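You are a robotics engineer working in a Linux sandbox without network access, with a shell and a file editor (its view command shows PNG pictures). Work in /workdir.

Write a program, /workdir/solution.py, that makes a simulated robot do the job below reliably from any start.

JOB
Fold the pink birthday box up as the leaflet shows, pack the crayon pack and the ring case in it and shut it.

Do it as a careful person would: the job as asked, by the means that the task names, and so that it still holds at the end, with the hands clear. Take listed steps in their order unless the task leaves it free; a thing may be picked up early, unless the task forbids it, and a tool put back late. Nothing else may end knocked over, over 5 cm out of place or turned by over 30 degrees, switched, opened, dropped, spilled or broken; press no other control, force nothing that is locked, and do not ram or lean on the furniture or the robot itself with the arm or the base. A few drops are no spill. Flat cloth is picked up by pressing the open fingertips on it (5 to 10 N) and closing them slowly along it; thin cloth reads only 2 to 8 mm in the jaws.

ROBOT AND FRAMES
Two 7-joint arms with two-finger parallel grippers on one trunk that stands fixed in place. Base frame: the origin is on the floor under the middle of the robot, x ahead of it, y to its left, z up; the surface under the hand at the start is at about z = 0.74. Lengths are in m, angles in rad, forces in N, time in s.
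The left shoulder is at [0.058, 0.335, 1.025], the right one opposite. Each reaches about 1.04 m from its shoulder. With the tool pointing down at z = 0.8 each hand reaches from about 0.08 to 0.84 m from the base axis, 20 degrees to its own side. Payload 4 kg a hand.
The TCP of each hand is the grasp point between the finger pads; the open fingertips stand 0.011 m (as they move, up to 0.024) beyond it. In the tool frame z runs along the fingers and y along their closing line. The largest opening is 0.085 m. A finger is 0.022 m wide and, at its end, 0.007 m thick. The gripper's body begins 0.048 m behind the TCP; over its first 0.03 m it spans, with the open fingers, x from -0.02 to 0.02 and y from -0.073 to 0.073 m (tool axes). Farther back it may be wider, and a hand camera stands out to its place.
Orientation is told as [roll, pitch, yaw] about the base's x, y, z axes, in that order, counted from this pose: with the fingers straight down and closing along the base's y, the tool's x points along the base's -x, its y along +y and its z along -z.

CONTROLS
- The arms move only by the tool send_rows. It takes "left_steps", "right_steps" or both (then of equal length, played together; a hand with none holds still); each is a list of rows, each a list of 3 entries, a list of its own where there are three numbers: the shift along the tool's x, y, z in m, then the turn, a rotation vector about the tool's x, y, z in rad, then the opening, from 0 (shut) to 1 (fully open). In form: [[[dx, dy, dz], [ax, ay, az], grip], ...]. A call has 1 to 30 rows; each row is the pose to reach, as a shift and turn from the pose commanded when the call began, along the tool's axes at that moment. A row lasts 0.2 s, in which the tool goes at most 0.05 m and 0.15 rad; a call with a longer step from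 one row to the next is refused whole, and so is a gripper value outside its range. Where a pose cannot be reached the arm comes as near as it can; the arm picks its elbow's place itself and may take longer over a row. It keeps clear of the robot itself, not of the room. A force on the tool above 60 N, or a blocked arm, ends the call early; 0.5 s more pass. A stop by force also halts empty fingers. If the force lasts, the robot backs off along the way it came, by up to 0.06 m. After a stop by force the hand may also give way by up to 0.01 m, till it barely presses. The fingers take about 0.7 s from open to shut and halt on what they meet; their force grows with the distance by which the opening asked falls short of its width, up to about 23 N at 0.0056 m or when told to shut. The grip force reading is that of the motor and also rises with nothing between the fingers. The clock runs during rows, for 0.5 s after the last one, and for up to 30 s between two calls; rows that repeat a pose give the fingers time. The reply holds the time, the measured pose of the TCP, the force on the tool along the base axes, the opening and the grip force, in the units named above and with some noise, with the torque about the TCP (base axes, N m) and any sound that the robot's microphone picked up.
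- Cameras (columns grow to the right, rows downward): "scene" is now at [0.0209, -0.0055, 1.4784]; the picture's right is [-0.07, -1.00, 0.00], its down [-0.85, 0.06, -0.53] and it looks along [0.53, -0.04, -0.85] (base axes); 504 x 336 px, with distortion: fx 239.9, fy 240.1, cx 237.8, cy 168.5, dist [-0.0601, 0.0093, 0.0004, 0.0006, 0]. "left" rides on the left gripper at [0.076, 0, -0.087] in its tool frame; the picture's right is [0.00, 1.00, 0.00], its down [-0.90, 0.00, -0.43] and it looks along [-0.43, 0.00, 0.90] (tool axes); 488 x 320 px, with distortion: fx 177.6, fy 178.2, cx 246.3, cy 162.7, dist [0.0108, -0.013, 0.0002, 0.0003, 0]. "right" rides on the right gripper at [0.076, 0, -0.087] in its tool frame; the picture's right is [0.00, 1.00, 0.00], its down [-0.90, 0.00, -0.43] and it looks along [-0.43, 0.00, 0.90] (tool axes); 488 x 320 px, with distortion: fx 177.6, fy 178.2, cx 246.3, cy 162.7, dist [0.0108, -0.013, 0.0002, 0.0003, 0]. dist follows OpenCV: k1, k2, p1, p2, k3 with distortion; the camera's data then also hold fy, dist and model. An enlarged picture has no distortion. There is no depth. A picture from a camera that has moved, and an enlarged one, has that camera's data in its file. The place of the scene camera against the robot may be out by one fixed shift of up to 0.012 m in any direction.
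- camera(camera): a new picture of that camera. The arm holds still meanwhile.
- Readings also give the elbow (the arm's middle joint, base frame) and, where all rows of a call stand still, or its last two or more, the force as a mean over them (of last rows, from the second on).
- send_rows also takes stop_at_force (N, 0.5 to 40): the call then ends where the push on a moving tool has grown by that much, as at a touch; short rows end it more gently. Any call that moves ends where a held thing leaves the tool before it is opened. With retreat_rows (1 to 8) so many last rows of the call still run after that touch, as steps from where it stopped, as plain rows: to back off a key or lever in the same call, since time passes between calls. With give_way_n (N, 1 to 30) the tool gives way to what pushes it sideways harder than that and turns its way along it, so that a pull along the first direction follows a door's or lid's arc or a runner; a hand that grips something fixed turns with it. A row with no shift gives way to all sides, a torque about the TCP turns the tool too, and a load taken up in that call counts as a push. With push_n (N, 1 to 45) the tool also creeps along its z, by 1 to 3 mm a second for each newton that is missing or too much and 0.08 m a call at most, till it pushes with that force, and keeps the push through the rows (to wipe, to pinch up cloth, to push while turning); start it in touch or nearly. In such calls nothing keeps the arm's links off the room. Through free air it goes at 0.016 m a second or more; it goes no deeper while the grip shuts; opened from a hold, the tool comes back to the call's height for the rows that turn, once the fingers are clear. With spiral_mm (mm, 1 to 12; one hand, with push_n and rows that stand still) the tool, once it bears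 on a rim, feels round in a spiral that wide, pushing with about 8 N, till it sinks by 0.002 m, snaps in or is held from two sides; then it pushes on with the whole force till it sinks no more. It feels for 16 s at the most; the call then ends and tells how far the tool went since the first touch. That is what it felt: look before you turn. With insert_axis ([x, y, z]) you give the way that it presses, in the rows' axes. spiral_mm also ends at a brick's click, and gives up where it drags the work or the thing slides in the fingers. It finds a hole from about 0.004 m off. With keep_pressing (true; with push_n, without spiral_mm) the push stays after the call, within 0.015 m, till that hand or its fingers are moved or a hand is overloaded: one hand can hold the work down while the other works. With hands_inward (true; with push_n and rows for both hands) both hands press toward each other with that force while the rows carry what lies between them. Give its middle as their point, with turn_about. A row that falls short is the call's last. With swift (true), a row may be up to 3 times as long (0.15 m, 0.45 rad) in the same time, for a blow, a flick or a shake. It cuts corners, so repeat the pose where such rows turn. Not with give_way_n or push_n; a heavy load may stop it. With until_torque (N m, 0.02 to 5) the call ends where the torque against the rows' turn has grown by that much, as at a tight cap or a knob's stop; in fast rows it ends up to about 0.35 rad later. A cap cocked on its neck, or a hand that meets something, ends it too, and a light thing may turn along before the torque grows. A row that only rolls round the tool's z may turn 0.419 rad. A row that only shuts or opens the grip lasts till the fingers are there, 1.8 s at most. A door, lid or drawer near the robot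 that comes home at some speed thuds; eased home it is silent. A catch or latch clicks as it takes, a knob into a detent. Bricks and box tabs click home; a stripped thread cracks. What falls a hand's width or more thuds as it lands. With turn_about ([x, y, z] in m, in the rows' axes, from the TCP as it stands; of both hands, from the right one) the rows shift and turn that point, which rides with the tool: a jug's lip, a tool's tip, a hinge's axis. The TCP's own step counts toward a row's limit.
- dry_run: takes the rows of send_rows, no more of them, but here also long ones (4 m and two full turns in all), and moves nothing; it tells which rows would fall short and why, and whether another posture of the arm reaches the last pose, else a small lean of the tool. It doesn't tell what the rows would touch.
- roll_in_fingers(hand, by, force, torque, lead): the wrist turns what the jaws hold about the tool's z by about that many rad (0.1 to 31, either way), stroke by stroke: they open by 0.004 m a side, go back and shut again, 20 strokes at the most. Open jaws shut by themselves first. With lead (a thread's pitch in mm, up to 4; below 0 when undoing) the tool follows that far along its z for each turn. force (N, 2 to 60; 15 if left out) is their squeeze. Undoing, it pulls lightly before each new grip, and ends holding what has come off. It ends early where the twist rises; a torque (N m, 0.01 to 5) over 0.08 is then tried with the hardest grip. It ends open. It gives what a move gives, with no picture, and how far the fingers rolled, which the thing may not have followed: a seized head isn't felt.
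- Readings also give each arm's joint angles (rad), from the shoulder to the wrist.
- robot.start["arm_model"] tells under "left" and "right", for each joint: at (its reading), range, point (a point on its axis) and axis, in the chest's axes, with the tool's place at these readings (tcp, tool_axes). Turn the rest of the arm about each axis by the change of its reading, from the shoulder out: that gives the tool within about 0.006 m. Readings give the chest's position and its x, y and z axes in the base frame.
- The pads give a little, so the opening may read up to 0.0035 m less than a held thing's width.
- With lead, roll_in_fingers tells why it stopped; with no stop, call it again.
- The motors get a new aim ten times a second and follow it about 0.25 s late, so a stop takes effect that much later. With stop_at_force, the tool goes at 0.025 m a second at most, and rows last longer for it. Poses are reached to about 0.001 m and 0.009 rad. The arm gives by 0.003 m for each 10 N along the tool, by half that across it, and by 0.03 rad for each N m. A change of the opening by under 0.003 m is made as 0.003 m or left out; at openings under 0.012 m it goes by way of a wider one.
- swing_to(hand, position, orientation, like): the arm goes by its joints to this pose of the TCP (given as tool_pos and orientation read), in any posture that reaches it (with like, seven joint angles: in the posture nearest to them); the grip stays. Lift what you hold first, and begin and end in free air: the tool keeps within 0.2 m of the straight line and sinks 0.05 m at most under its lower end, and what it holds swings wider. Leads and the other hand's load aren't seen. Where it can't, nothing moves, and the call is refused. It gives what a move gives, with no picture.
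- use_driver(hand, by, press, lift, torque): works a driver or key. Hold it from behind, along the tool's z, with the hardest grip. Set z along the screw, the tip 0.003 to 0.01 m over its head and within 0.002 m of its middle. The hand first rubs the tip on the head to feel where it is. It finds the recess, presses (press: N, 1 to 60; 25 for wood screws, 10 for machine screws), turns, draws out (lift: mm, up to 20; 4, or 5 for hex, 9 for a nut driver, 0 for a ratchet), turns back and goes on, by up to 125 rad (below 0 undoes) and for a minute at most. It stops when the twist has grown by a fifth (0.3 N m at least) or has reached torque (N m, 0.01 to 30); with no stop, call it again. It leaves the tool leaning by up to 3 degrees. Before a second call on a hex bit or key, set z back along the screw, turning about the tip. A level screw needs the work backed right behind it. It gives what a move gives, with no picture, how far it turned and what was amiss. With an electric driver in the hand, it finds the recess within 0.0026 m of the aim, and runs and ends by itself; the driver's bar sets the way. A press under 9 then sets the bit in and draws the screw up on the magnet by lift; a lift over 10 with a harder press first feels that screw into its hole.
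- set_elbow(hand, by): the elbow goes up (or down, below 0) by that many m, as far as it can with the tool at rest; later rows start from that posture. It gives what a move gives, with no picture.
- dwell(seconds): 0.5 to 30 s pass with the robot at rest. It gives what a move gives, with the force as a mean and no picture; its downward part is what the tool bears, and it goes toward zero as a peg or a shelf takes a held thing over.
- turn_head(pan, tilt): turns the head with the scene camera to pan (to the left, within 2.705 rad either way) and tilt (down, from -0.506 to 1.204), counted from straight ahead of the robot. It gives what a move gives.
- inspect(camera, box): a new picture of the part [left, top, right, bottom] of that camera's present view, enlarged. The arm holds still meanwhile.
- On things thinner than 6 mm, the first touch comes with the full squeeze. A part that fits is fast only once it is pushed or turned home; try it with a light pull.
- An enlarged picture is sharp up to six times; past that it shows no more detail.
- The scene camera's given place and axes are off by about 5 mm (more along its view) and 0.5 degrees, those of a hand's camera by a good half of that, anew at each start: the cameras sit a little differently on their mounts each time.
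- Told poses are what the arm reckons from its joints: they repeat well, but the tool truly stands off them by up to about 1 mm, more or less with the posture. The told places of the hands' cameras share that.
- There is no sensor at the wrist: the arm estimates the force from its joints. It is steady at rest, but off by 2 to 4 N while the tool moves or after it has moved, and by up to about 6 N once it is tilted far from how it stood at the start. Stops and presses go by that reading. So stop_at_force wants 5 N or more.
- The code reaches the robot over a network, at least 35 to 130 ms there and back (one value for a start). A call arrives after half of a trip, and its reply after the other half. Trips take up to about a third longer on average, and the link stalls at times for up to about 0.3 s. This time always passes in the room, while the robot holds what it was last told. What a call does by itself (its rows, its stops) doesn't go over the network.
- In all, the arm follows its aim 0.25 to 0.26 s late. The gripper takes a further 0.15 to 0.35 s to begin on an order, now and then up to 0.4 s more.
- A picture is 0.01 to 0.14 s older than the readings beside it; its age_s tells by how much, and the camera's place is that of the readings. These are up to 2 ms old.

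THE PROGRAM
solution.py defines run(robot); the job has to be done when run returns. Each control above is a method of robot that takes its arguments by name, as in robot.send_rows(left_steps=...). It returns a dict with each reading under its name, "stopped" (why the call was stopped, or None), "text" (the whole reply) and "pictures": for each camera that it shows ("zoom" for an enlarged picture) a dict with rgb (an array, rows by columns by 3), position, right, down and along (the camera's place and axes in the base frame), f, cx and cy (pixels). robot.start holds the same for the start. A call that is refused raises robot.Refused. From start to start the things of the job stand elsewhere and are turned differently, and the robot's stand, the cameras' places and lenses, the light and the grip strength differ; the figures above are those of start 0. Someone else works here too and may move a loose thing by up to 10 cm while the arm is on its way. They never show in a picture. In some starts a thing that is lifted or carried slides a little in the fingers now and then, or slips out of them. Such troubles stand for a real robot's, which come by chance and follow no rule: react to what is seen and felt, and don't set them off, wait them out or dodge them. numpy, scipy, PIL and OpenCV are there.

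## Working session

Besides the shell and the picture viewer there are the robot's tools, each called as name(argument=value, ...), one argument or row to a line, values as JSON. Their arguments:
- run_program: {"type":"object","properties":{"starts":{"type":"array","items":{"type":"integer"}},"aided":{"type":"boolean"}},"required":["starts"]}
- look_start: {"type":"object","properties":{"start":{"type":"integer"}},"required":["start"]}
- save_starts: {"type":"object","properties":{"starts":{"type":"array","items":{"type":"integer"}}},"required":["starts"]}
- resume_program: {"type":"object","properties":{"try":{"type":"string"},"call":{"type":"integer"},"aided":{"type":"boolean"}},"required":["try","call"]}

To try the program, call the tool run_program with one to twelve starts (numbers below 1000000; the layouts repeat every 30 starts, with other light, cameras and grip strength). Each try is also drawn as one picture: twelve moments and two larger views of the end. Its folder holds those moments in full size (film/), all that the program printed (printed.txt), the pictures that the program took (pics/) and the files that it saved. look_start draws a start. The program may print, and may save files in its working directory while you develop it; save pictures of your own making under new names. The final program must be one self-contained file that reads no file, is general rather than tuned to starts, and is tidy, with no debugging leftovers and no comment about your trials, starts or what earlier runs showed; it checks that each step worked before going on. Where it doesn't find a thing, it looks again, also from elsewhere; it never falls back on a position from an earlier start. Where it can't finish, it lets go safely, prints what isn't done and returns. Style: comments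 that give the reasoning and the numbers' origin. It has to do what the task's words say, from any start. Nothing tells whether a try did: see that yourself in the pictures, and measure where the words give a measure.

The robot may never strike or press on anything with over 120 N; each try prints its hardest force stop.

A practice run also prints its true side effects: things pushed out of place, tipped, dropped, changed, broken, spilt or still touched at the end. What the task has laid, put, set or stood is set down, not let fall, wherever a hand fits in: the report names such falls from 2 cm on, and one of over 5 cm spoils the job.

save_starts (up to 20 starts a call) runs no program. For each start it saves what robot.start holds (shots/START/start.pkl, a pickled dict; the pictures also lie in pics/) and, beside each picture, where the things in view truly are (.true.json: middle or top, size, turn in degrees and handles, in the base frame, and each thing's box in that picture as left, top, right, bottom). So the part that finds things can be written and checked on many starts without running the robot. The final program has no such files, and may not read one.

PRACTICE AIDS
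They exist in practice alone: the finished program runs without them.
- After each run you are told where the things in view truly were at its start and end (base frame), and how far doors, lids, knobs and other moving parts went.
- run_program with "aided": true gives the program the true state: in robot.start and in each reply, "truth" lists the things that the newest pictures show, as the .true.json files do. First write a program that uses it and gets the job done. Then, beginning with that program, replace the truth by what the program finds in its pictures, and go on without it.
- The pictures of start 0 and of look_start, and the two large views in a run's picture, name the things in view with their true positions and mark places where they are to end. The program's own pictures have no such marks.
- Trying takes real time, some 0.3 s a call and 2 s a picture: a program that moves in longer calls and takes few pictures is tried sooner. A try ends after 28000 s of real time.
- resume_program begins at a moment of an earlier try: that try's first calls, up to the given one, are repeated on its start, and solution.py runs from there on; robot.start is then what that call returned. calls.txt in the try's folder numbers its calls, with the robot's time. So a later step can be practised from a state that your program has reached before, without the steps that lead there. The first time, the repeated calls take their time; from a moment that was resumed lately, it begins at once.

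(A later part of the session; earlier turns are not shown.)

run_program(
  starts=[100,101,102,103,105,106,107,108],
  aided=true,
)

```text
start 100: the program ran to its end; ended at 625 s after 316 calls; force stops 0; side effects: none; picture: runs/054_start100/film.png
truly, at the start (base frame, m): pink birthday box middle [0.58, 0.037, 0.742], turned -167.0 degrees; crayon pack middle [0.59, -0.239, 0.751], turned -58.0 degrees; pink birthday box inside top [0.58, 0.035, 0.743], turned -167.0 degrees; ring case middle [0.82, 0.16, 0.753], turned -39.0 degrees; pink birthday box right lid wing middle [0.527, -0.162, 0.742], turned to 0.0 degrees (shut 90.0, open 0.0); pink birthday box right back ear middle [0.496, -0.076, 0.741], turned to 0.0 degrees (shut 90.0, open 0.0); pink birthday box lid middle [0.62, -0.138, 0.741], turned to -0.0 degrees (shut 90.0, open 0.0); pink birthday box lid flap middle [0.638, -0.218, 0.741], turned to -0.0 degrees (shut 90.0, open 0.0); pink birthday box right front ear middle [0.455, 0.103, 0.741], turned to 0.0 degrees (shut 90.0, open 0.0); pink birthday box back wall middle [0.6, -0.053, 0.742], turned to 0.0 degrees (shut 90.0, open 0.0); pink birthday box inner wall middle [0.546, 0.183, 0.741], turned to 0.0 degrees (shut 90.0, open 0.0); pink birthday box wall top middle [0.553, 0.155, 0.741], turned to 0.0 degrees (shut 90.0, open 0.0); pink birthday box front wall middle [0.559, 0.127, 0.741], turned to 0.0 degrees (shut 90.0, open 0.0); pink birthday box right side middle [0.475, 0.013, 0.741], turned to 0.0 degrees (shut 90.0, open 0.0); pink birthday box left lid wing middle [0.714, -0.119, 0.741], turned to 0.0 degrees (shut 90.0, open 0.0); pink birthday box left back ear middle [0.704, -0.028, 0.742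], turned to 0.0 degrees (shut 90.0, open 0.0)
truly, at the end (base frame, m): pink birthday box middle [0.414, 0.015, 0.741], turned -118.0 degrees; ring case middle [0.437, 0.043, 0.756], turned 62.0 degrees; pink birthday box left side middle [0.453, 0.087, 0.767], turned to 89.3 degrees (shut 90.0, open 0.0); pink birthday box left lid wing middle [0.451, 0.079, 0.773], turned to 98.9 degrees (shut 90.0, open 0.0); pink birthday box right back ear middle [0.445, -0.062, 0.767], turned to 89.6 degrees (shut 90.0, open 0.0); pink birthday box right side middle [0.376, -0.057, 0.767], turned to 89.3 degrees (shut 90.0, open 0.0); pink birthday box right lid wing middle [0.38, -0.054, 0.773], turned to 90.6 degrees (shut 90.0, open 0.0); pink birthday box wall top middle [0.358, 0.045, 0.793], turned to 78.0 degrees (shut 90.0, open 0.0); pink birthday box front wall middle [0.355, 0.046, 0.767], turned to 89.6 degrees (shut 90.0, open 0.0); pink birthday box inner wall middle [0.361, 0.043, 0.769], turned to 101.0 degrees (shut 90.0, open 0.0); pink birthday box lid flap middle [0.364, 0.041, 0.77], turned to 89.6 degrees (shut 90.0, open 0.0); pink birthday box lid middle [0.419, 0.013, 0.792], turned to 90.6 degrees (shut 90.0, open 0.0); pink birthday box left back ear middle [0.495, 0.032, 0.767], turned to 89.6 degrees (shut 90.0, open 0.0); pink birthday box back wall middle [0.473, -0.016, 0.767], turned to 89.9 degrees (shut 90.0, open 0.0)
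truly, parts that move: pink birthday box right lid wing turns from 90 (shut) to 0 (open) degrees: 0 at the start, 0 to 172 on the way, 90.6 at the end; pink birthday box right back ear turns from 90 (shut) to 0 (open) degrees: 0 at the start, -47.4 to 147 on the way, 89.6 at the end; pink birthday box lid turns from 90 (shut) to 0 (open) degrees: -0 at the start, -0.1 to 90.6 on the way, 90.6 at the end; pink birthday box lid flap turns from 90 (shut) to 0 (open) degrees: -0 at the start, -0 to 106.5 on the way, 89.6 at the end; pink birthday box right front ear turns from 90 (shut) to 0 (open) degrees: 0 at the start, -47.5 to 149 on the way, 89.7 at the end; pink birthday box back wall turns from 90 (shut) to 0 (open) degrees: 0 at the start, -0.2 to 90.5 on the way, 89.9 at the end; pink birthday box inner wall turns from 90 (shut) to 0 (open) degrees: 0 at the start, -12.8 to 119.4 on the way, 101 at the end; pink birthday box wall top turns from 90 (shut) to 0 (open) degrees: 0 at the start, 0 to 79.6 on the way, 78 at the end
cal [-0.  -0.3 -0.2]
0|25 rs84|76 ls84|93 lbe85 lfe87 ls75|111 rbe86 rfe86 rs75|129 rs85 ls84|  ! 179 :  in row 3 (right hand): the held thing left the tool; 
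142 iw101 wt78 fw90|200 lw99|217 rw99|234 f52|250|  ! 280 : " in row 14 (left hand): the force on the tool changed by as much as was asked; the commanded pose now lies 
268|  ? fit 316 share 0.96 bw=92 l=115 err [ 4.  -0.1 -0.1] {'l': 24, 'f': -33, 'lbe': -4, 'rw': 9}
287 rw91 l91 f90 bw90 lbe90|k0.59

start 101: the program ran to its end; ended at 680 s after 378 calls; force stops 0; side effects: none; picture: runs/054_start101/film.png
truly, at the start (base frame, m): pink birthday box middle [0.4, -0.104, 0.741], turned -111.0 degrees; crayon pack middle [0.333, -0.307, 0.748], turned -35.0 degrees; pink birthday box inside top [0.402, -0.104, 0.743], turned -111.0 degrees; ring case middle [0.333, 0.151, 0.753], turned -64.0 degrees; pink birthday box right lid wing middle [0.536, -0.258, 0.741], turned to 0.0 degrees (shut 90.0, open 0.0); pink birthday box right back ear middle [0.448, -0.236, 0.741], turned to 0.0 degrees (shut 90.0, open 0.0); pink birthday box right side middle [0.362, -0.204, 0.741], turned to -0.0 degrees (shut 90.0, open 0.0); pink birthday box lid middle [0.568, -0.168, 0.741], turned to -0.0 degrees (shut 90.0, open 0.0); pink birthday box back wall middle [0.486, -0.137, 0.741], turned to -0.0 degrees (shut 90.0, open 0.0); pink birthday box lid flap middle [0.645, -0.197, 0.741], turned to 0.0 degrees (shut 90.0, open 0.0); pink birthday box left side middle [0.438, -0.004, 0.741], turned to -0.0 degrees (shut 90.0, open 0.0); pink birthday box left front ear middle [0.352, 0.029, 0.741], turned to -0.0 degrees (shut 90.0, open 0.0); pink birthday box left back ear middle [0.524, -0.036, 0.741], turned to 0.0 degrees (shut 90.0, open 0.0); pink birthday box right front ear middle [0.276, -0.171, 0.741], turned to -0.0 degrees (shut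 90.0, open 0.0); pink birthday box left lid wing middle [0.605, -0.079, 0.741], turned to 0.0 degrees (shut 90.0, open 0.0); pink birthday box front wall middle [0.314, -0.071, 0.741], turned to -0.0 degrees (shut 90.0, open 0.0)
truly, at the end (base frame, m): pink birthday box middle [0.401, 0.014, 0.741], turned -113.0 degrees; crayon pack middle [0.382, -0.005, 0.751], turned -27.0 degrees; pink birthday box inside top [0.403, 0.013, 0.743], turned -113.0 degrees; ring case middle [0.423, 0.044, 0.756], turned -25.0 degrees; pink birthday box right lid wing middle [0.508, -0.114, 0.804], turned to 95.1 degrees (shut 90.0, open 0.0); screen frame middle [0.65, 0.395, 0.748], turned -10.0 degrees; pink birthday box left side middle [0.434, 0.089, 0.767], turned to 88.8 degrees (shut 90.0, open 0.0); pink birthday box left front ear middle [0.364, 0.088, 0.768], turned to 89.6 degrees (shut 90.0, open 0.0); pink birthday box right side middle [0.369, -0.061, 0.767], turned to 89.3 degrees (shut 90.0, open 0.0); pink birthday box right back ear middle [0.44, -0.061, 0.767], turned to 84.5 degrees (shut 90.0, open 0.0); pink birthday box wall top middle [0.343, 0.039, 0.793], turned to 74.7 degrees (shut 90.0, open 0.0); drawing board case middle [0.607, 0.61, 0.75], turned -90.0 degrees; pink birthday box lid flap middle [0.585, -0.065, 0.854], turned to 52.4 degrees (shut 90.0, open 0.0); pink birthday box front wall middle [0.34, 0.041, 0.767], turned to 89.7 degrees (shut 90.0, open 0.0); pink birthday box inner wall middle [0.346, 0.038, 0.769], turned to 104.2 degrees (shut 90.0, open 0.0); pink birthday box left back ear middle [0.483, 0.037, 0.768], turned to 84.0 degrees (shut 90.0, open 0.0)
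truly, parts that move: pink birthday box right lid wing turns from 90 (shut) to 0 (open) degrees: 0 at the start, 0 to 169.8 on the way, 95.1 at the end; pink birthday box right back ear turns from 90 (shut) to 0 (open) degrees: 0 at the start, -46.6 to 145.9 on the way, 84.5 at the end; pink birthday box right side turns from 90 (shut) to 0 (open) degrees: -0 at the start, -0 to 151.6 on the way, 89.3 at the end; pink birthday box lid turns from 90 (shut) to 0 (open) degrees: -0 at the start, -0.1 to 82.8 on the way, 42.2 at the end; pink birthday box back wall turns from 90 (shut) to 0 (open) degrees: -0 at the start, -0.2 to 17.3 on the way, 3.8 at the end; pink birthday box lid flap turns from 90 (shut) to 0 (open) degrees: 0 at the start, 0 to 95.5 on the way, 52.4 at the end; pink birthday box left side turns from 90 (shut) to 0 (open) degrees: -0 at the start, -0 to 148.5 on the way, 88.8 at the end; pink birthday box left front ear turns from 90 (shut) to 0 (open) degrees: -0 at the start, -34.3 to 145.5 on the way, 89.6 at the end
cal [1.1 1.2 0.2]
0|25 rs85|88 ls83|105 ls75 lfe84 lbe84|123 rbe85 rs76 rfe84|141 rs86 ls84|  ! 218 :  in row 1 (right hand): the held thing left the tool; 
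154 fw90 wt78 iw101|226 lw99|243 rw97|260 f52|276|295 lbe74|  ! 328 :  in row 16 (right hand): the arm was blocked; 
Trying again: stopped in row 16 (right hand): the arm was blocked; the commanded pose is now the measured one.
  ? fit 332 share 0.14 bw=15 l=68 err [ 54.3 -11.  -10. ] {'l': 24, 'f': 5}
Trying again: the box is not where it was.
Trying again: the box is not where it was.
Trying again: the box is not where it was.
FAILED 313 shutting the lid GiveUp('the box is not where it was')
k0.59

start 102: the program ran to its end; ended at 680 s after 365 calls; force stops 0; side effects: none; picture: runs/054_start102/film.png
truly, at the start (base frame, m): pink birthday box middle [0.421, -0.122, 0.742], turned -60.0 degrees; crayon pack middle [0.414, -0.319, 0.75], turned 64.0 degrees; pink birthday box inside top [0.423, -0.121, 0.743], turned -60.0 degrees; ring case middle [0.393, 0.112, 0.753], turned -15.0 degrees; pink birthday box left back ear middle [0.448, 0.017, 0.742], turned to 0.0 degrees (shut 90.0, open 0.0); pink birthday box left lid wing middle [0.532, 0.052, 0.741], turned to 0.0 degrees (shut 90.0, open 0.0); pink birthday box left side middle [0.368, -0.028, 0.742], turned to 0.0 degrees (shut 90.0, open 0.0); pink birthday box back wall middle [0.502, -0.076, 0.742], turned to -0.0 degrees (shut 90.0, open 0.0); pink birthday box lid middle [0.577, -0.033, 0.742], turned to 0.0 degrees (shut 90.0, open 0.0); pink birthday box right front ear middle [0.394, -0.26, 0.741], turned to -0.0 degrees (shut 90.0, open 0.0); pink birthday box right side middle [0.474, -0.215, 0.741], turned to -0.0 degrees (shut 90.0, open 0.0); pink birthday box lid flap middle [0.649, 0.008, 0.741], turned to 0.0 degrees (shut 90.0, open 0.0); pink birthday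 box left front ear middle [0.288, -0.074, 0.741], turned to 0.0 degrees (shut 90.0, open 0.0); pink birthday box right lid wing middle [0.627, -0.115, 0.742], turned to 0.0 degrees (shut 90.0, open 0.0); pink birthday box right back ear middle [0.554, -0.169, 0.742], turned to 0.0 degrees (shut 90.0, open 0.0); pink birthday box front wall middle [0.341, -0.167, 0.742], turned to 0.0 degrees (shut 90.0, open 0.0)
truly, at the end (base frame, m): pink birthday box middle [0.411, 0.01, 0.741], turned -120.0 degrees; crayon pack middle [0.404, -0.016, 0.751], turned -31.0 degrees; pink birthday box inside top [0.412, 0.009, 0.743], turned -120.0 degrees; ring case middle [0.434, 0.038, 0.756], turned 59.0 degrees; pink birthday box left side middle [0.452, 0.08, 0.767], turned to 89.4 degrees (shut 90.0, open 0.0); pink birthday box left lid wing middle [0.452, 0.071, 0.773], turned to 98.9 degrees (shut 90.0, open 0.0); pink birthday box right back ear middle [0.439, -0.068, 0.767], turned to 89.4 degrees (shut 90.0, open 0.0); screen frame middle [0.7, 0.395, 0.748], turned -10.0 degrees; pink birthday box right lid wing middle [0.376, -0.059, 0.773], turned to 90.0 degrees (shut 90.0, open 0.0); pink birthday box right side middle [0.37, -0.061, 0.767], turned to 89.4 degrees (shut 90.0, open 0.0); pink birthday box wall top middle [0.356, 0.041, 0.793], turned to 79.8 degrees (shut 90.0, open 0.0); pink birthday box front wall middle [0.353, 0.043, 0.767], turned to 89.5 degrees (shut 90.0, open 0.0); pink birthday box inner wall middle [0.359, 0.04, 0.769], turned to 99.3 degrees (shut 90.0, open 0.0); pink birthday box lid flap middle [0.363, 0.037, 0.77], turned to 86.8 degrees (shut 90.0, open 0.0); pink birthday box back wall middle [0.469, -0.024, 0.767], turned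 to 87.8 degrees (shut 90.0, open 0.0); pink birthday box lid middle [0.417, 0.006, 0.792], turned to 93.0 degrees (shut 90.0, open 0.0)
truly, parts that move: pink birthday box left back ear turns from 90 (shut) to 0 (open) degrees: 0 at the start, -35.1 to 145.1 on the way, 89.4 at the end; pink birthday box left lid wing turns from 90 (shut) to 0 (open) degrees: 0 at the start, 0 to 172 on the way, 98.9 at the end; pink birthday box left side turns from 90 (shut) to 0 (open) degrees: 0 at the start, 0 to 148.7 on the way, 89.4 at the end; pink birthday box back wall turns from 90 (shut) to 0 (open) degrees: -0 at the start, -0.3 to 90.5 on the way, 87.8 at the end; pink birthday box lid turns from 90 (shut) to 0 (open) degrees: 0 at the start, -0.1 to 93 on the way, 93 at the end; pink birthday box right front ear turns from 90 (shut) to 0 (open) degrees: -0 at the start, -38.1 to 153 on the way, 89.6 at the end; pink birthday box right side turns from 90 (shut) to 0 (open) degrees: -0 at the start, -0 to 149.4 on the way, 89.4 at the end; pink birthday box lid flap turns from 90 (shut) to 0 (open) degrees: 0 at the start, 0 to 101.1 on the way, 86.8 at the end
cal [-0.1 -0.2 -0.4]
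0|42 ls83|107 rs84|124 lbe84 ls75 lfe85|142 rfe88 rs74 rbe87|160 ls84 rs85|  ! 217 :  in row 4 (right hand): the held thing left the tool; 
173 fw90 wt80 iw99|237 lw99|254 rw98|271 f54|299|318|336 lbe89 bw88 l93 f87 rw90|k0.60

start 103: the program ran to its end; ended at 624 s after 320 calls; force stops 0; side effects: none; picture: runs/054_start103/film.png
truly, at the start (base frame, m): pink birthday box middle [0.477, -0.067, 0.741], turned -71.0 degrees; crayon pack middle [0.502, -0.287, 0.748], turned 161.0 degrees; pink birthday box inside top [0.479, -0.066, 0.743], turned -71.0 degrees; ring case middle [0.454, 0.177, 0.753], turned -45.0 degrees; pink birthday box left side middle [0.443, 0.035, 0.741], turned to -0.0 degrees (shut 90.0, open 0.0); pink birthday box right side middle [0.511, -0.169, 0.741], turned to -0.0 degrees (shut 90.0, open 0.0); pink birthday box right front ear middle [0.423, -0.198, 0.741], turned to -0.0 degrees (shut 90.0, open 0.0); pink birthday box left back ear middle [0.53, 0.064, 0.741], turned to 0.0 degrees (shut 90.0, open 0.0); pink birthday box left front ear middle [0.355, 0.005, 0.741], turned to -0.0 degrees (shut 90.0, open 0.0); pink birthday box right back ear middle [0.598, -0.139, 0.741], turned to 0.0 degrees (shut 90.0, open 0.0); pink birthday box left lid wing middle [0.619, 0.082, 0.741], turned to 0.0 degrees (shut 90.0, open 0.0); pink birthday box front wall middle [0.39, -0.096, 0.741], turned to -0.0 degrees (shut 90.0, open 0.0); pink birthday box wall top middle [0.362, -0.105, 0.741], turned to -0.0 degrees (shut 90.0, open 0.0); pink birthday box back wall middle [0.565, -0.038, 0.741], turned to -0.0 degrees (shut 90.0, open 0.0); pink birthday box inner wall middle [0.335, -0.114, 0.741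], turned to -0.0 degrees (shut 90.0, open 0.0); pink birthday box lid middle [0.647, -0.01, 0.741], turned to -0.0 degrees (shut 90.0, open 0.0)
truly, at the end (base frame, m): pink birthday box middle [0.415, 0.012, 0.741], turned -120.0 degrees; crayon pack middle [0.407, -0.011, 0.751], turned 150.0 degrees; pink birthday box inside top [0.416, 0.011, 0.743], turned -120.0 degrees; ring case middle [0.44, 0.045, 0.756], turned 59.0 degrees; pink birthday box left side middle [0.455, 0.083, 0.767], turned to 89.3 degrees (shut 90.0, open 0.0); pink birthday box left lid wing middle [0.454, 0.075, 0.773], turned to 99.0 degrees (shut 90.0, open 0.0); pink birthday box right back ear middle [0.444, -0.066, 0.767], turned to 89.6 degrees (shut 90.0, open 0.0); pink birthday box right side middle [0.374, -0.059, 0.767], turned to 89.3 degrees (shut 90.0, open 0.0); pink birthday box right lid wing middle [0.379, -0.056, 0.773], turned to 90.5 degrees (shut 90.0, open 0.0); screen frame middle [0.7, 0.445, 0.748], turned -10.0 degrees; pink birthday box wall top middle [0.36, 0.043, 0.793], turned to 75.6 degrees (shut 90.0, open 0.0); pink birthday box front wall middle [0.357, 0.045, 0.767], turned to 89.6 degrees (shut 90.0, open 0.0); pink birthday box inner wall middle [0.363, 0.041, 0.769], turned to 103.4 degrees (shut 90.0, open 0.0); pink birthday box lid flap middle [0.366, 0.04, 0.77], turned to 88.9 degrees (shut 90.0, open 0.0); pink birthday box lid middle [0.42, 0.009, 0.792], turned to 91.2 degrees (shut 90.0, open 0.0); pink birthday box back wall middle [0.473, -0.021, 0.767], turned to 89.6 degrees (shut 90.0, open 0.0)
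truly, parts that move: pink birthday box left side turns from 90 (shut) to 0 (open) degrees: -0 at the start, -0 to 146.9 on the way, 89.3 at the end; pink birthday box right side turns from 90 (shut) to 0 (open) degrees: -0 at the start, -0 to 151 on the way, 89.3 at the end; pink birthday box right front ear turns from 90 (shut) to 0 (open) degrees: -0 at the start, -44.5 to 154 on the way, 89.6 at the end; pink birthday box left back ear turns from 90 (shut) to 0 (open) degrees: 0 at the start, -27.9 to 146.6 on the way, 89.6 at the end; pink birthday box left front ear turns from 90 (shut) to 0 (open) degrees: -0 at the start, -27.9 to 149.7 on the way, 89.6 at the end; pink birthday box right back ear turns from 90 (shut) to 0 (open) degrees: 0 at the start, -44.5 to 149.1 on the way, 89.6 at the end; pink birthday box left lid wing turns from 90 (shut) to 0 (open) degrees: 0 at the start, 0 to 172 on the way, 99 at the end; pink birthday box front wall turns from 90 (shut) to 0 (open) degrees: -0 at the start, -3 to 90.6 on the way, 89.6 at the end
cal [ 1.   0.  -0.4]
0|24 ls82|74 rs85|91 ls73 lbe85 lfe86|109 rs75 rfe89 rbe87|127 ls83 rs86|  ! 176 :  in row 3 (right hand): the held thing left the tool; 
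  ! 185 :  in row 4 (right hand): the held thing left the tool; , heard: click, click
140 fw90 wt74 iw105|193 lw99|210 rw99|227 f52|  ! 253 :  in row 8 (right hand): the held thing left the tool; 
Trying again: stopped in row 8 (right hand): the held thing left the tool; the commanded pose is now the measured one.
243|273|  ? fit 320 share 0.84 bw=90 l=116 err [ 2.7 -0.1  0.4] {'l': 25, 'f': -34, 'rw': 9}
291 lbe90 bw90 l91 rw90 f89|k0.48

start 105: the program ran to its end; ended at 612 s after 309 calls; force stops 0; side effects: none; picture: runs/054_start105/film.png
truly, at the start (base frame, m): pink birthday box middle [0.403, -0.077, 0.742], turned -120.0 degrees; crayon pack middle [0.473, -0.331, 0.748], turned -56.0 degrees; pink birthday box inside top [0.405, -0.078, 0.743], turned -120.0 degrees; ring case middle [0.607, 0.026, 0.753], turned -43.0 degrees; pink birthday box left side middle [0.457, 0.015, 0.742], turned to -0.0 degrees (shut 90.0, open 0.0); pink birthday box left front ear middle [0.377, 0.062, 0.742], turned to -0.0 degrees (shut 90.0, open 0.0); pink birthday box left back ear middle [0.536, -0.031, 0.742], turned to -0.0 degrees (shut 90.0, open 0.0); pink birthday box front wall middle [0.323, -0.031, 0.742], turned to -0.1 degrees (shut 90.0, open 0.0); pink birthday box wall top middle [0.298, -0.017, 0.742], turned to -0.0 degrees (shut 90.0, open 0.0); pink birthday box back wall middle [0.483, -0.123, 0.742], turned to -0.0 degrees (shut 90.0, open 0.0); pink birthday box inner wall middle [0.274, -0.002, 0.742], turned to 0.0 degrees (shut 90.0, open 0.0); pink birthday box right lid wing middle [0.513, -0.252, 0.742], turned to -0.0 degrees (shut 90.0, open 0.0); pink birthday box left lid wing middle [0.609, -0.085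, 0.742], turned to -0.0 degrees (shut 90.0, open 0.0); pink birthday box right back ear middle [0.429, -0.216, 0.742], turned to -0.0 degrees (shut 90.0, open 0.0); pink birthday box lid middle [0.558, -0.167, 0.742], turned to 0.1 degrees (shut 90.0, open 0.0); pink birthday box right side middle [0.35, -0.17, 0.742], turned to -0.0 degrees (shut 90.0, open 0.0)
truly, at the end (base frame, m): pink birthday box middle [0.413, 0.007, 0.741], turned -119.0 degrees; crayon pack middle [0.406, -0.017, 0.751], turned -29.0 degrees; pink birthday box inside top [0.415, 0.006, 0.743], turned -119.0 degrees; ring case middle [0.436, 0.04, 0.756], turned 61.0 degrees; screen frame middle [0.65, 0.395, 0.748], turned -10.0 degrees; pink birthday box left side middle [0.453, 0.078, 0.767], turned to 89.5 degrees (shut 90.0, open 0.0); pink birthday box right back ear middle [0.443, -0.071, 0.767], turned to 89.5 degrees (shut 90.0, open 0.0); pink birthday box left lid wing middle [0.453, 0.069, 0.772], turned to 99.1 degrees (shut 90.0, open 0.0); pink birthday box right lid wing middle [0.38, -0.063, 0.772], turned to 90.3 degrees (shut 90.0, open 0.0); pink birthday box right side middle [0.374, -0.065, 0.767], turned to 89.5 degrees (shut 90.0, open 0.0); pink birthday box wall top middle [0.358, 0.037, 0.793], turned to 78.2 degrees (shut 90.0, open 0.0); drawing board case middle [0.607, 0.61, 0.75], turned -90.0 degrees; pink birthday box front wall middle [0.355, 0.039, 0.767], turned to 89.6 degrees (shut 90.0, open 0.0); pink birthday box inner wall middle [0.361, 0.036, 0.769], turned to 100.8 degrees (shut 90.0, open 0.0); pink birthday box lid flap middle [0.365, 0.033, 0.769], turned to 86.5 degrees (shut 90.0, open 0.0); pink birthday box back wall middle [0.472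, -0.026, 0.767], turned to 88.0 degrees (shut 90.0, open 0.0)
truly, parts that move: pink birthday box left side turns from 90 (shut) to 0 (open) degrees: -0 at the start, -0 to 148.1 on the way, 89.5 at the end; pink birthday box left front ear turns from 90 (shut) to 0 (open) degrees: -0 at the start, -32.7 to 150.9 on the way, 89.6 at the end; pink birthday box left back ear turns from 90 (shut) to 0 (open) degrees: -0 at the start, -32.7 to 146.9 on the way, 89.5 at the end; pink birthday box front wall turns from 90 (shut) to 0 (open) degrees: -0.1 at the start, -2.9 to 90.5 on the way, 89.6 at the end; pink birthday box wall top turns from 90 (shut) to 0 (open) degrees: -0 at the start, -0.7 to 79.8 on the way, 78.2 at the end; pink birthday box back wall turns from 90 (shut) to 0 (open) degrees: -0 at the start, -0.7 to 90.5 on the way, 88 at the end; pink birthday box inner wall turns from 90 (shut) to 0 (open) degrees: 0 at the start, 0 to 129.3 on the way, 100.8 at the end; pink birthday box right lid wing turns from 90 (shut) to 0 (open) degrees: -0 at the start, -0 to 170.9 on the way, 90.3 at the end
cal [ 0.3  0.3 -0.9]
0|24 rs84|75 ls83|92 ls75 lfe88 lbe86|110 rbe86 rs75 rfe85|128 ls84 rs85|  ! 185 :  in row 4 (right hand): the held thing left the tool; , heard: click, click
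  ! 186 :  in row 2 (right hand): the held thing left the tool; 
141 fw90 wt78 iw101|194 lw99|211 rw98|228 f52|244|262|280 lbe90 bw88 rw90 l93 f86|k0.59

start 106: the program ran to its end; ended at 668 s after 358 calls; force stops 0; side effects: none; picture: runs/054_start106/film.png
truly, at the start (base frame, m): pink birthday box middle [0.446, -0.113, 0.741], turned -74.0 degrees; crayon pack middle [0.631, -0.258, 0.748], turned 40.0 degrees; pink birthday box inside top [0.447, -0.113, 0.743], turned -74.0 degrees; ring case middle [0.375, 0.14, 0.753], turned -4.0 degrees; pink birthday box left back ear middle [0.504, 0.015, 0.741], turned to 0.0 degrees (shut 90.0, open 0.0); pink birthday box left side middle [0.416, -0.01, 0.741], turned to -0.0 degrees (shut 90.0, open 0.0); pink birthday box right side middle [0.476, -0.216, 0.741], turned to -0.0 degrees (shut 90.0, open 0.0); pink birthday box right back ear middle [0.564, -0.191, 0.741], turned to 0.0 degrees (shut 90.0, open 0.0); pink birthday box left lid wing middle [0.594, 0.03, 0.741], turned to 0.0 degrees (shut 90.0, open 0.0); pink birthday box right front ear middle [0.387, -0.242, 0.741], turned to -0.0 degrees (shut 90.0, open 0.0); pink birthday box left front ear middle [0.327, -0.036, 0.741], turned to -0.0 degrees (shut 90.0, open 0.0); pink birthday box back wall middle [0.534, -0.088, 0.741], turned to -0.0 degrees (shut 90.0, open 0.0); pink birthday box right lid wing middle [0.648, -0.155, 0.741], turned to 0.0 degrees (shut 90.0, open 0.0); pink birthday box lid middle [0.618, -0.063, 0.741], turned to -0.0 degrees (shut 90.0, open 0.0); pink birthday box front wall middle [0.357, -0.139, 0.741], turned to -0.0 degrees (shut 90.0, open 0.0); pink birthday box wall top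 middle [0.329, -0.147, 0.741], turned to -0.0 degrees (shut 90.0, open 0.0)
truly, at the end (base frame, m): pink birthday box middle [0.409, 0.014, 0.741], turned -119.0 degrees; crayon pack middle [0.402, -0.008, 0.751], turned -29.0 degrees; pink birthday box inside top [0.411, 0.014, 0.743], turned -119.0 degrees; ring case middle [0.432, 0.047, 0.756], turned 62.0 degrees; screen frame middle [0.65, 0.445, 0.748], turned -10.0 degrees; pink birthday box left side middle [0.449, 0.086, 0.767], turned to 89.3 degrees (shut 90.0, open 0.0); pink birthday box left lid wing middle [0.449, 0.077, 0.773], turned to 98.8 degrees (shut 90.0, open 0.0); pink birthday box right back ear middle [0.439, -0.063, 0.767], turned to 89.5 degrees (shut 90.0, open 0.0); pink birthday box right lid wing middle [0.375, -0.055, 0.773], turned to 90.2 degrees (shut 90.0, open 0.0); pink birthday box right side middle [0.369, -0.057, 0.767], turned to 89.3 degrees (shut 90.0, open 0.0); pink birthday box wall top middle [0.354, 0.045, 0.793], turned to 78.9 degrees (shut 90.0, open 0.0); pink birthday box front wall middle [0.351, 0.047, 0.767], turned to 89.6 degrees (shut 90.0, open 0.0); pink birthday box inner wall middle [0.357, 0.044, 0.769], turned to 100.1 degrees (shut 90.0, open 0.0); pink birthday box lid flap middle [0.361, 0.042, 0.77], turned to 87.4 degrees (shut 90.0, open 0.0); pink birthday box lid middle [0.415, 0.011, 0.792], turned to 92.5 degrees (shut 90.0, open 0.0); pink birthday box left back ear middle [0.491, 0.03, 0.767], turned to 89.5 degrees (shut 90.0, open 0.0)
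truly, parts that move: pink birthday box left back ear turns from 90 (shut) to 0 (open) degrees: 0 at the start, -30.6 to 147 on the way, 89.5 at the end; pink birthday box left side turns from 90 (shut) to 0 (open) degrees: -0 at the start, -0 to 147.6 on the way, 89.3 at the end; pink birthday box right side turns from 90 (shut) to 0 (open) degrees: -0 at the start, -0 to 150 on the way, 89.3 at the end; pink birthday box right back ear turns from 90 (shut) to 0 (open) degrees: 0 at the start, -40.5 to 148.9 on the way, 89.5 at the end; pink birthday box left lid wing turns from 90 (shut) to 0 (open) degrees: 0 at the start, 0 to 172 on the way, 98.8 at the end; pink birthday box right front ear turns from 90 (shut) to 0 (open) degrees: -0 at the start, -40.6 to 148.1 on the way, 89.6 at the end; pink birthday box left front ear turns from 90 (shut) to 0 (open) degrees: -0 at the start, -30.7 to 147.6 on the way, 89.6 at the end; pink birthday box back wall turns from 90 (shut) to 0 (open) degrees: -0 at the start, -0.6 to 90.5 on the way, 88.2 at the end
cal [-0.5  0.5  0.3]
0|42 ls82|92 rs84|109 lbe85 ls74 lfe85|127 rs75 rbe86 rfe86|145 ls83 rs85|158 fw90 wt79 iw100|229 lw99|259 rw99|276 f53|292|311|  ? fit 358 share 0.94 bw=89 l=115 err [ 1.6  1.  -0.1] {'l': 23, 'f': -32, 'rw': 9}
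329 lbe90 bw88 rw90 l92 f87|k0.58

start 107: the program ran to its end; ended at 606 s after 314 calls; force stops 0; side effects: none; picture: runs/054_start107/film.png
truly, at the start (base frame, m): pink birthday box middle [0.452, 0.004, 0.742], turned -114.0 degrees; crayon pack middle [0.469, -0.275, 0.748], turned 119.0 degrees; pink birthday box inside top [0.454, 0.004, 0.743], turned -114.0 degrees; ring case middle [0.621, 0.175, 0.753], turned -52.0 degrees; pink birthday box left side middle [0.496, 0.102, 0.742], turned to -0.0 degrees (shut 90.0, open 0.0); pink birthday box left back ear middle [0.579, 0.065, 0.742], turned to -0.0 degrees (shut 90.0, open 0.0); pink birthday box left front ear middle [0.411, 0.139, 0.742], turned to -0.0 degrees (shut 90.0, open 0.0); pink birthday box back wall middle [0.537, -0.033, 0.742], turned to -0.0 degrees (shut 90.0, open 0.0); pink birthday box front wall middle [0.368, 0.041, 0.742], turned to -0.1 degrees (shut 90.0, open 0.0); pink birthday box left lid wing middle [0.658, 0.019, 0.742], turned to -0.0 degrees (shut 90.0, open 0.0); pink birthday box wall top middle [0.341, 0.053, 0.742], turned to -0.0 degrees (shut 90.0, open 0.0); pink birthday box inner wall middle [0.315, 0.065, 0.742], turned to 0.0 degrees (shut 90.0, open 0.0); pink birthday box lid middle [0.616, -0.068, 0.742], turned to 0.1 degrees (shut 90.0, open 0.0); pink birthday box right back ear middle [0.493, -0.131, 0.742], turned to -0.0 degrees (shut 90.0, open 0.0); pink birthday box right lid wing middle [0.581, -0.157, 0.742], turned to -0.0 degrees (shut 90.0, open 0.0); pink birthday box right side middle [0.409, -0.094, 0.742], turned to -0.0 degrees (shut 90.0, open 0.0)
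truly, at the end (base frame, m): pink birthday box middle [0.41, 0.008, 0.741], turned -118.0 degrees; crayon pack middle [0.402, -0.016, 0.751], turned 152.0 degrees; pink birthday box inside top [0.412, 0.007, 0.743], turned -118.0 degrees; ring case middle [0.432, 0.039, 0.756], turned 62.0 degrees; screen frame middle [0.65, 0.445, 0.748], turned -10.0 degrees; pink birthday box left side middle [0.449, 0.08, 0.767], turned to 89.4 degrees (shut 90.0, open 0.0); pink birthday box left lid wing middle [0.448, 0.072, 0.772], turned to 99.0 degrees (shut 90.0, open 0.0); pink birthday box right back ear middle [0.441, -0.069, 0.767], turned to 89.6 degrees (shut 90.0, open 0.0); pink birthday box right side middle [0.372, -0.064, 0.767], turned to 89.4 degrees (shut 90.0, open 0.0); pink birthday box right lid wing middle [0.377, -0.061, 0.772], turned to 90.3 degrees (shut 90.0, open 0.0); pink birthday box wall top middle [0.354, 0.038, 0.793], turned to 80.0 degrees (shut 90.0, open 0.0); pink birthday box front wall middle [0.351, 0.04, 0.767], turned to 89.5 degrees (shut 90.0, open 0.0); pink birthday box inner wall middle [0.357, 0.036, 0.769], turned to 99.0 degrees (shut 90.0, open 0.0); pink birthday box lid flap middle [0.361, 0.035, 0.769], turned to 88.1 degrees (shut 90.0, open 0.0); pink birthday box back wall middle [0.469, -0.023, 0.767], turned to 89.3 degrees (shut 90.0, open 0.0); pink birthday box lid middle [0.415, 0.006, 0.791], turned to 91.9 degrees (shut 90.0, open 0.0)
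truly, parts that move: pink birthday box left side turns from 90 (shut) to 0 (open) degrees: -0 at the start, -0 to 148 on the way, 89.4 at the end; pink birthday box left back ear turns from 90 (shut) to 0 (open) degrees: -0 at the start, -32.3 to 146.7 on the way, 89.6 at the end; pink birthday box left front ear turns from 90 (shut) to 0 (open) degrees: -0 at the start, -32.3 to 147.5 on the way, 89.6 at the end; pink birthday box back wall turns from 90 (shut) to 0 (open) degrees: -0 at the start, -0.7 to 90.5 on the way, 89.3 at the end; pink birthday box front wall turns from 90 (shut) to 0 (open) degrees: -0.1 at the start, -2.2 to 90.6 on the way, 89.5 at the end; pink birthday box left lid wing turns from 90 (shut) to 0 (open) degrees: -0 at the start, -0 to 172 on the way, 99 at the end; pink birthday box wall top turns from 90 (shut) to 0 (open) degrees: -0 at the start, -0 to 80.3 on the way, 80 at the end; pink birthday box inner wall turns from 90 (shut) to 0 (open) degrees: 0 at the start, -0.2 to 126.8 on the way, 99 at the end
cal [0.4 0.  0.1]
0|24 rs84|61 ls83|78 ls74 lbe85 lfe85|96 rbe86 rs74 rfe86|114 ls84 rs85|  ! 191 :  in row 4 (right hand): the held thing left the tool; , heard: click, click
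127 fw90 wt80 iw99|199 lw99|216 rw99|233 f53|249|267|  ? fit 314 share 0.83 bw=90 l=116 err [ 1.7 -0.2 -0.1] {'l': 24, 'f': -33, 'rw': 9}
285 lbe90 bw89 l92 rw90 f88|k0.59

start 108: the program ran to its end; ended at 616 s after 327 calls; force stops 0; side effects: none; picture: runs/054_start108/film.png
truly, at the start (base frame, m): pink birthday box middle [0.437, 0.063, 0.741], turned -89.0 degrees; crayon pack middle [0.469, -0.144, 0.748], turned 22.0 degrees; pink birthday box inside top [0.439, 0.063, 0.743], turned -89.0 degrees; ring case middle [0.4, 0.295, 0.753], turned -106.0 degrees; pink birthday box right back ear middle [0.531, -0.043, 0.741], turned to 0.0 degrees (shut 90.0, open 0.0); pink birthday box right side middle [0.439, -0.044, 0.741], turned to -0.0 degrees (shut 90.0, open 0.0); pink birthday box right lid wing middle [0.621, -0.03, 0.741], turned to 0.0 degrees (shut 90.0, open 0.0); pink birthday box back wall middle [0.53, 0.064, 0.741], turned to -0.0 degrees (shut 90.0, open 0.0); pink birthday box lid middle [0.617, 0.066, 0.741], turned to -0.0 degrees (shut 90.0, open 0.0); pink birthday box right front ear middle [0.346, -0.045, 0.741], turned to -0.0 degrees (shut 90.0, open 0.0); pink birthday box left back ear middle [0.528, 0.171, 0.741], turned to 0.0 degrees (shut 90.0, open 0.0); pink birthday box lid flap middle [0.699, 0.067, 0.741], turned to 0.0 degrees (shut 90.0, open 0.0); pink birthday box left side middle [0.436, 0.17, 0.741], turned to -0.0 degrees (shut 90.0, open 0.0); pink birthday box front wall middle [0.345, 0.062, 0.741], turned to -0.0 degrees (shut 90.0, open 0.0); birthday box leaflet middle [0.821, 0.046, 0.873], turned -88.0 degrees; pink birthday box left lid wing middle [0.618, 0.162, 0.741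], turned to 0.0 degrees (shut 90.0, open 0.0)
truly, at the end (base frame, m): pink birthday box middle [0.411, 0.038, 0.741], turned -119.0 degrees; crayon pack middle [0.403, 0.014, 0.751], turned -29.0 degrees; pink birthday box inside top [0.413, 0.037, 0.743], turned -119.0 degrees; ring case middle [0.433, 0.068, 0.756], turned -29.0 degrees; pink birthday box left front ear middle [0.381, 0.114, 0.767], turned to 89.6 degrees (shut 90.0, open 0.0); pink birthday box left side middle [0.451, 0.109, 0.767], turned to 89.4 degrees (shut 90.0, open 0.0); pink birthday box left lid wing middle [0.451, 0.1, 0.773], turned to 98.7 degrees (shut 90.0, open 0.0); pink birthday box wall top middle [0.356, 0.068, 0.793], turned to 78.8 degrees (shut 90.0, open 0.0); pink birthday box front wall middle [0.353, 0.07, 0.767], turned to 89.6 degrees (shut 90.0, open 0.0); pink birthday box inner wall middle [0.359, 0.067, 0.769], turned to 100.3 degrees (shut 90.0, open 0.0); pink birthday box lid flap middle [0.363, 0.064, 0.769], turned to 86.4 degrees (shut 90.0, open 0.0); pink birthday box lid middle [0.417, 0.034, 0.791], turned to 93.3 degrees (shut 90.0, open 0.0); pink birthday box right back ear middle [0.441, -0.04, 0.767], turned to 89.5 degrees (shut 90.0, open 0.0); pink birthday box right lid wing middle [0.378, -0.032, 0.772], turned to 90.1 degrees (shut 90.0, open 0.0); pink birthday box right side middle [0.371, -0.034, 0.767], turned to 89.4 degrees (shut 90.0, open 0.0); screen frame middle [0.65, 0.595, 0.748], turned -10.0 degrees
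truly, parts that move: pink birthday box right back ear turns from 90 (shut) to 0 (open) degrees: 0 at the start, -36.3 to 149.5 on the way, 89.5 at the end; pink birthday box right side turns from 90 (shut) to 0 (open) degrees: -0 at the start, -0 to 148.9 on the way, 89.4 at the end; pink birthday box right lid wing turns from 90 (shut) to 0 (open) degrees: 0 at the start, 0 to 171 on the way, 90.1 at the end; pink birthday box back wall turns from 90 (shut) to 0 (open) degrees: -0 at the start, -0.7 to 90.5 on the way, 87.6 at the end; pink birthday box lid turns from 90 (shut) to 0 (open) degrees: -0 at the start, -0.1 to 93.3 on the way, 93.3 at the end; pink birthday box right front ear turns from 90 (shut) to 0 (open) degrees: -0 at the start, -36.3 to 148.6 on the way, 89.6 at the end; pink birthday box left back ear turns from 90 (shut) to 0 (open) degrees: 0 at the start, -37.5 to 146.3 on the way, 89.5 at the end; pink birthday box lid flap turns from 90 (shut) to 0 (open) degrees: 0 at the start, 0 to 98.6 on the way, 86.4 at the end
cal [-0.8 -0.9  0. ]
0|24 ls83|74 rs84|91 lbe84 ls75 lfe84|109 rbe86 rs74 rfe86|127 rs84 ls84|  ! 204 :  in row 4 (right hand): the held thing left the tool; , heard: click, click
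140 fw90 wt79 iw100|212 lw99|229 rw98|246 f53|262|280|298 rw90 bw88 l93 f86|k0.62
```

```bash
cd /workdir && ls && wc -l src/*.py && cat build.sh && ls runs | tail -20
```

```text
__pycache__
build.sh
cs.py
e1.py
e2.py
e3.py
e4.py
e5.py
e6.py
e7.py
e8.py
e9.py
ed.py
exp1.py
exp2.py
exp3.py
front.py
geo.py
kin.py
lib.py
lib2.py
lid.py
mk.sh
mont.py
pics
post.py
rect.py
runs
shots
solution.py
src
src_bak1
start0
t1.py
t2.py
t3.py
t4.py
t5.py
t6.py
t7.py
t8.py
t9.py
top.py
top2.py
v
   95 src/dev.py
  163 src/p1_geom.py
  441 src/p2_vision.py
  171 src/p3_arms.py
  129 src/p4_eyes.py
   88 src/p5_plan.py
  567 src/p6_job.py
 1654 total
#!/bin/bash
# build.sh final | build.sh dev LAST [run call]
cd /workdir
first=1; : > solution.py
for f in src/p?_*.py; do [ $first = 1 ] || printf '\n\n' >> solution.py; first=0; cat $f >> solution.py; done
if [ "$1" = dev ]; then
  cat src/dev.py >> solution.py
  echo "LAST = ${2:-99}" >> solution.py
  if [ -n "$3" ]; then echo "RESUME = ('$3', $4)" >> solution.py; else echo "RESUME = None" >> solution.py; fi
fi
python -m py_compile solution.py && wc -l solution.py
047_start14
047_start2
047_start3
048_start2
049_start2
050_start2
051_start10
051_start14
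051_start2
051_start3
052_start3
053_start3
054_start100
054_start101
054_start102
054_start103
054_start105
054_start106
054_start107
054_start108
```

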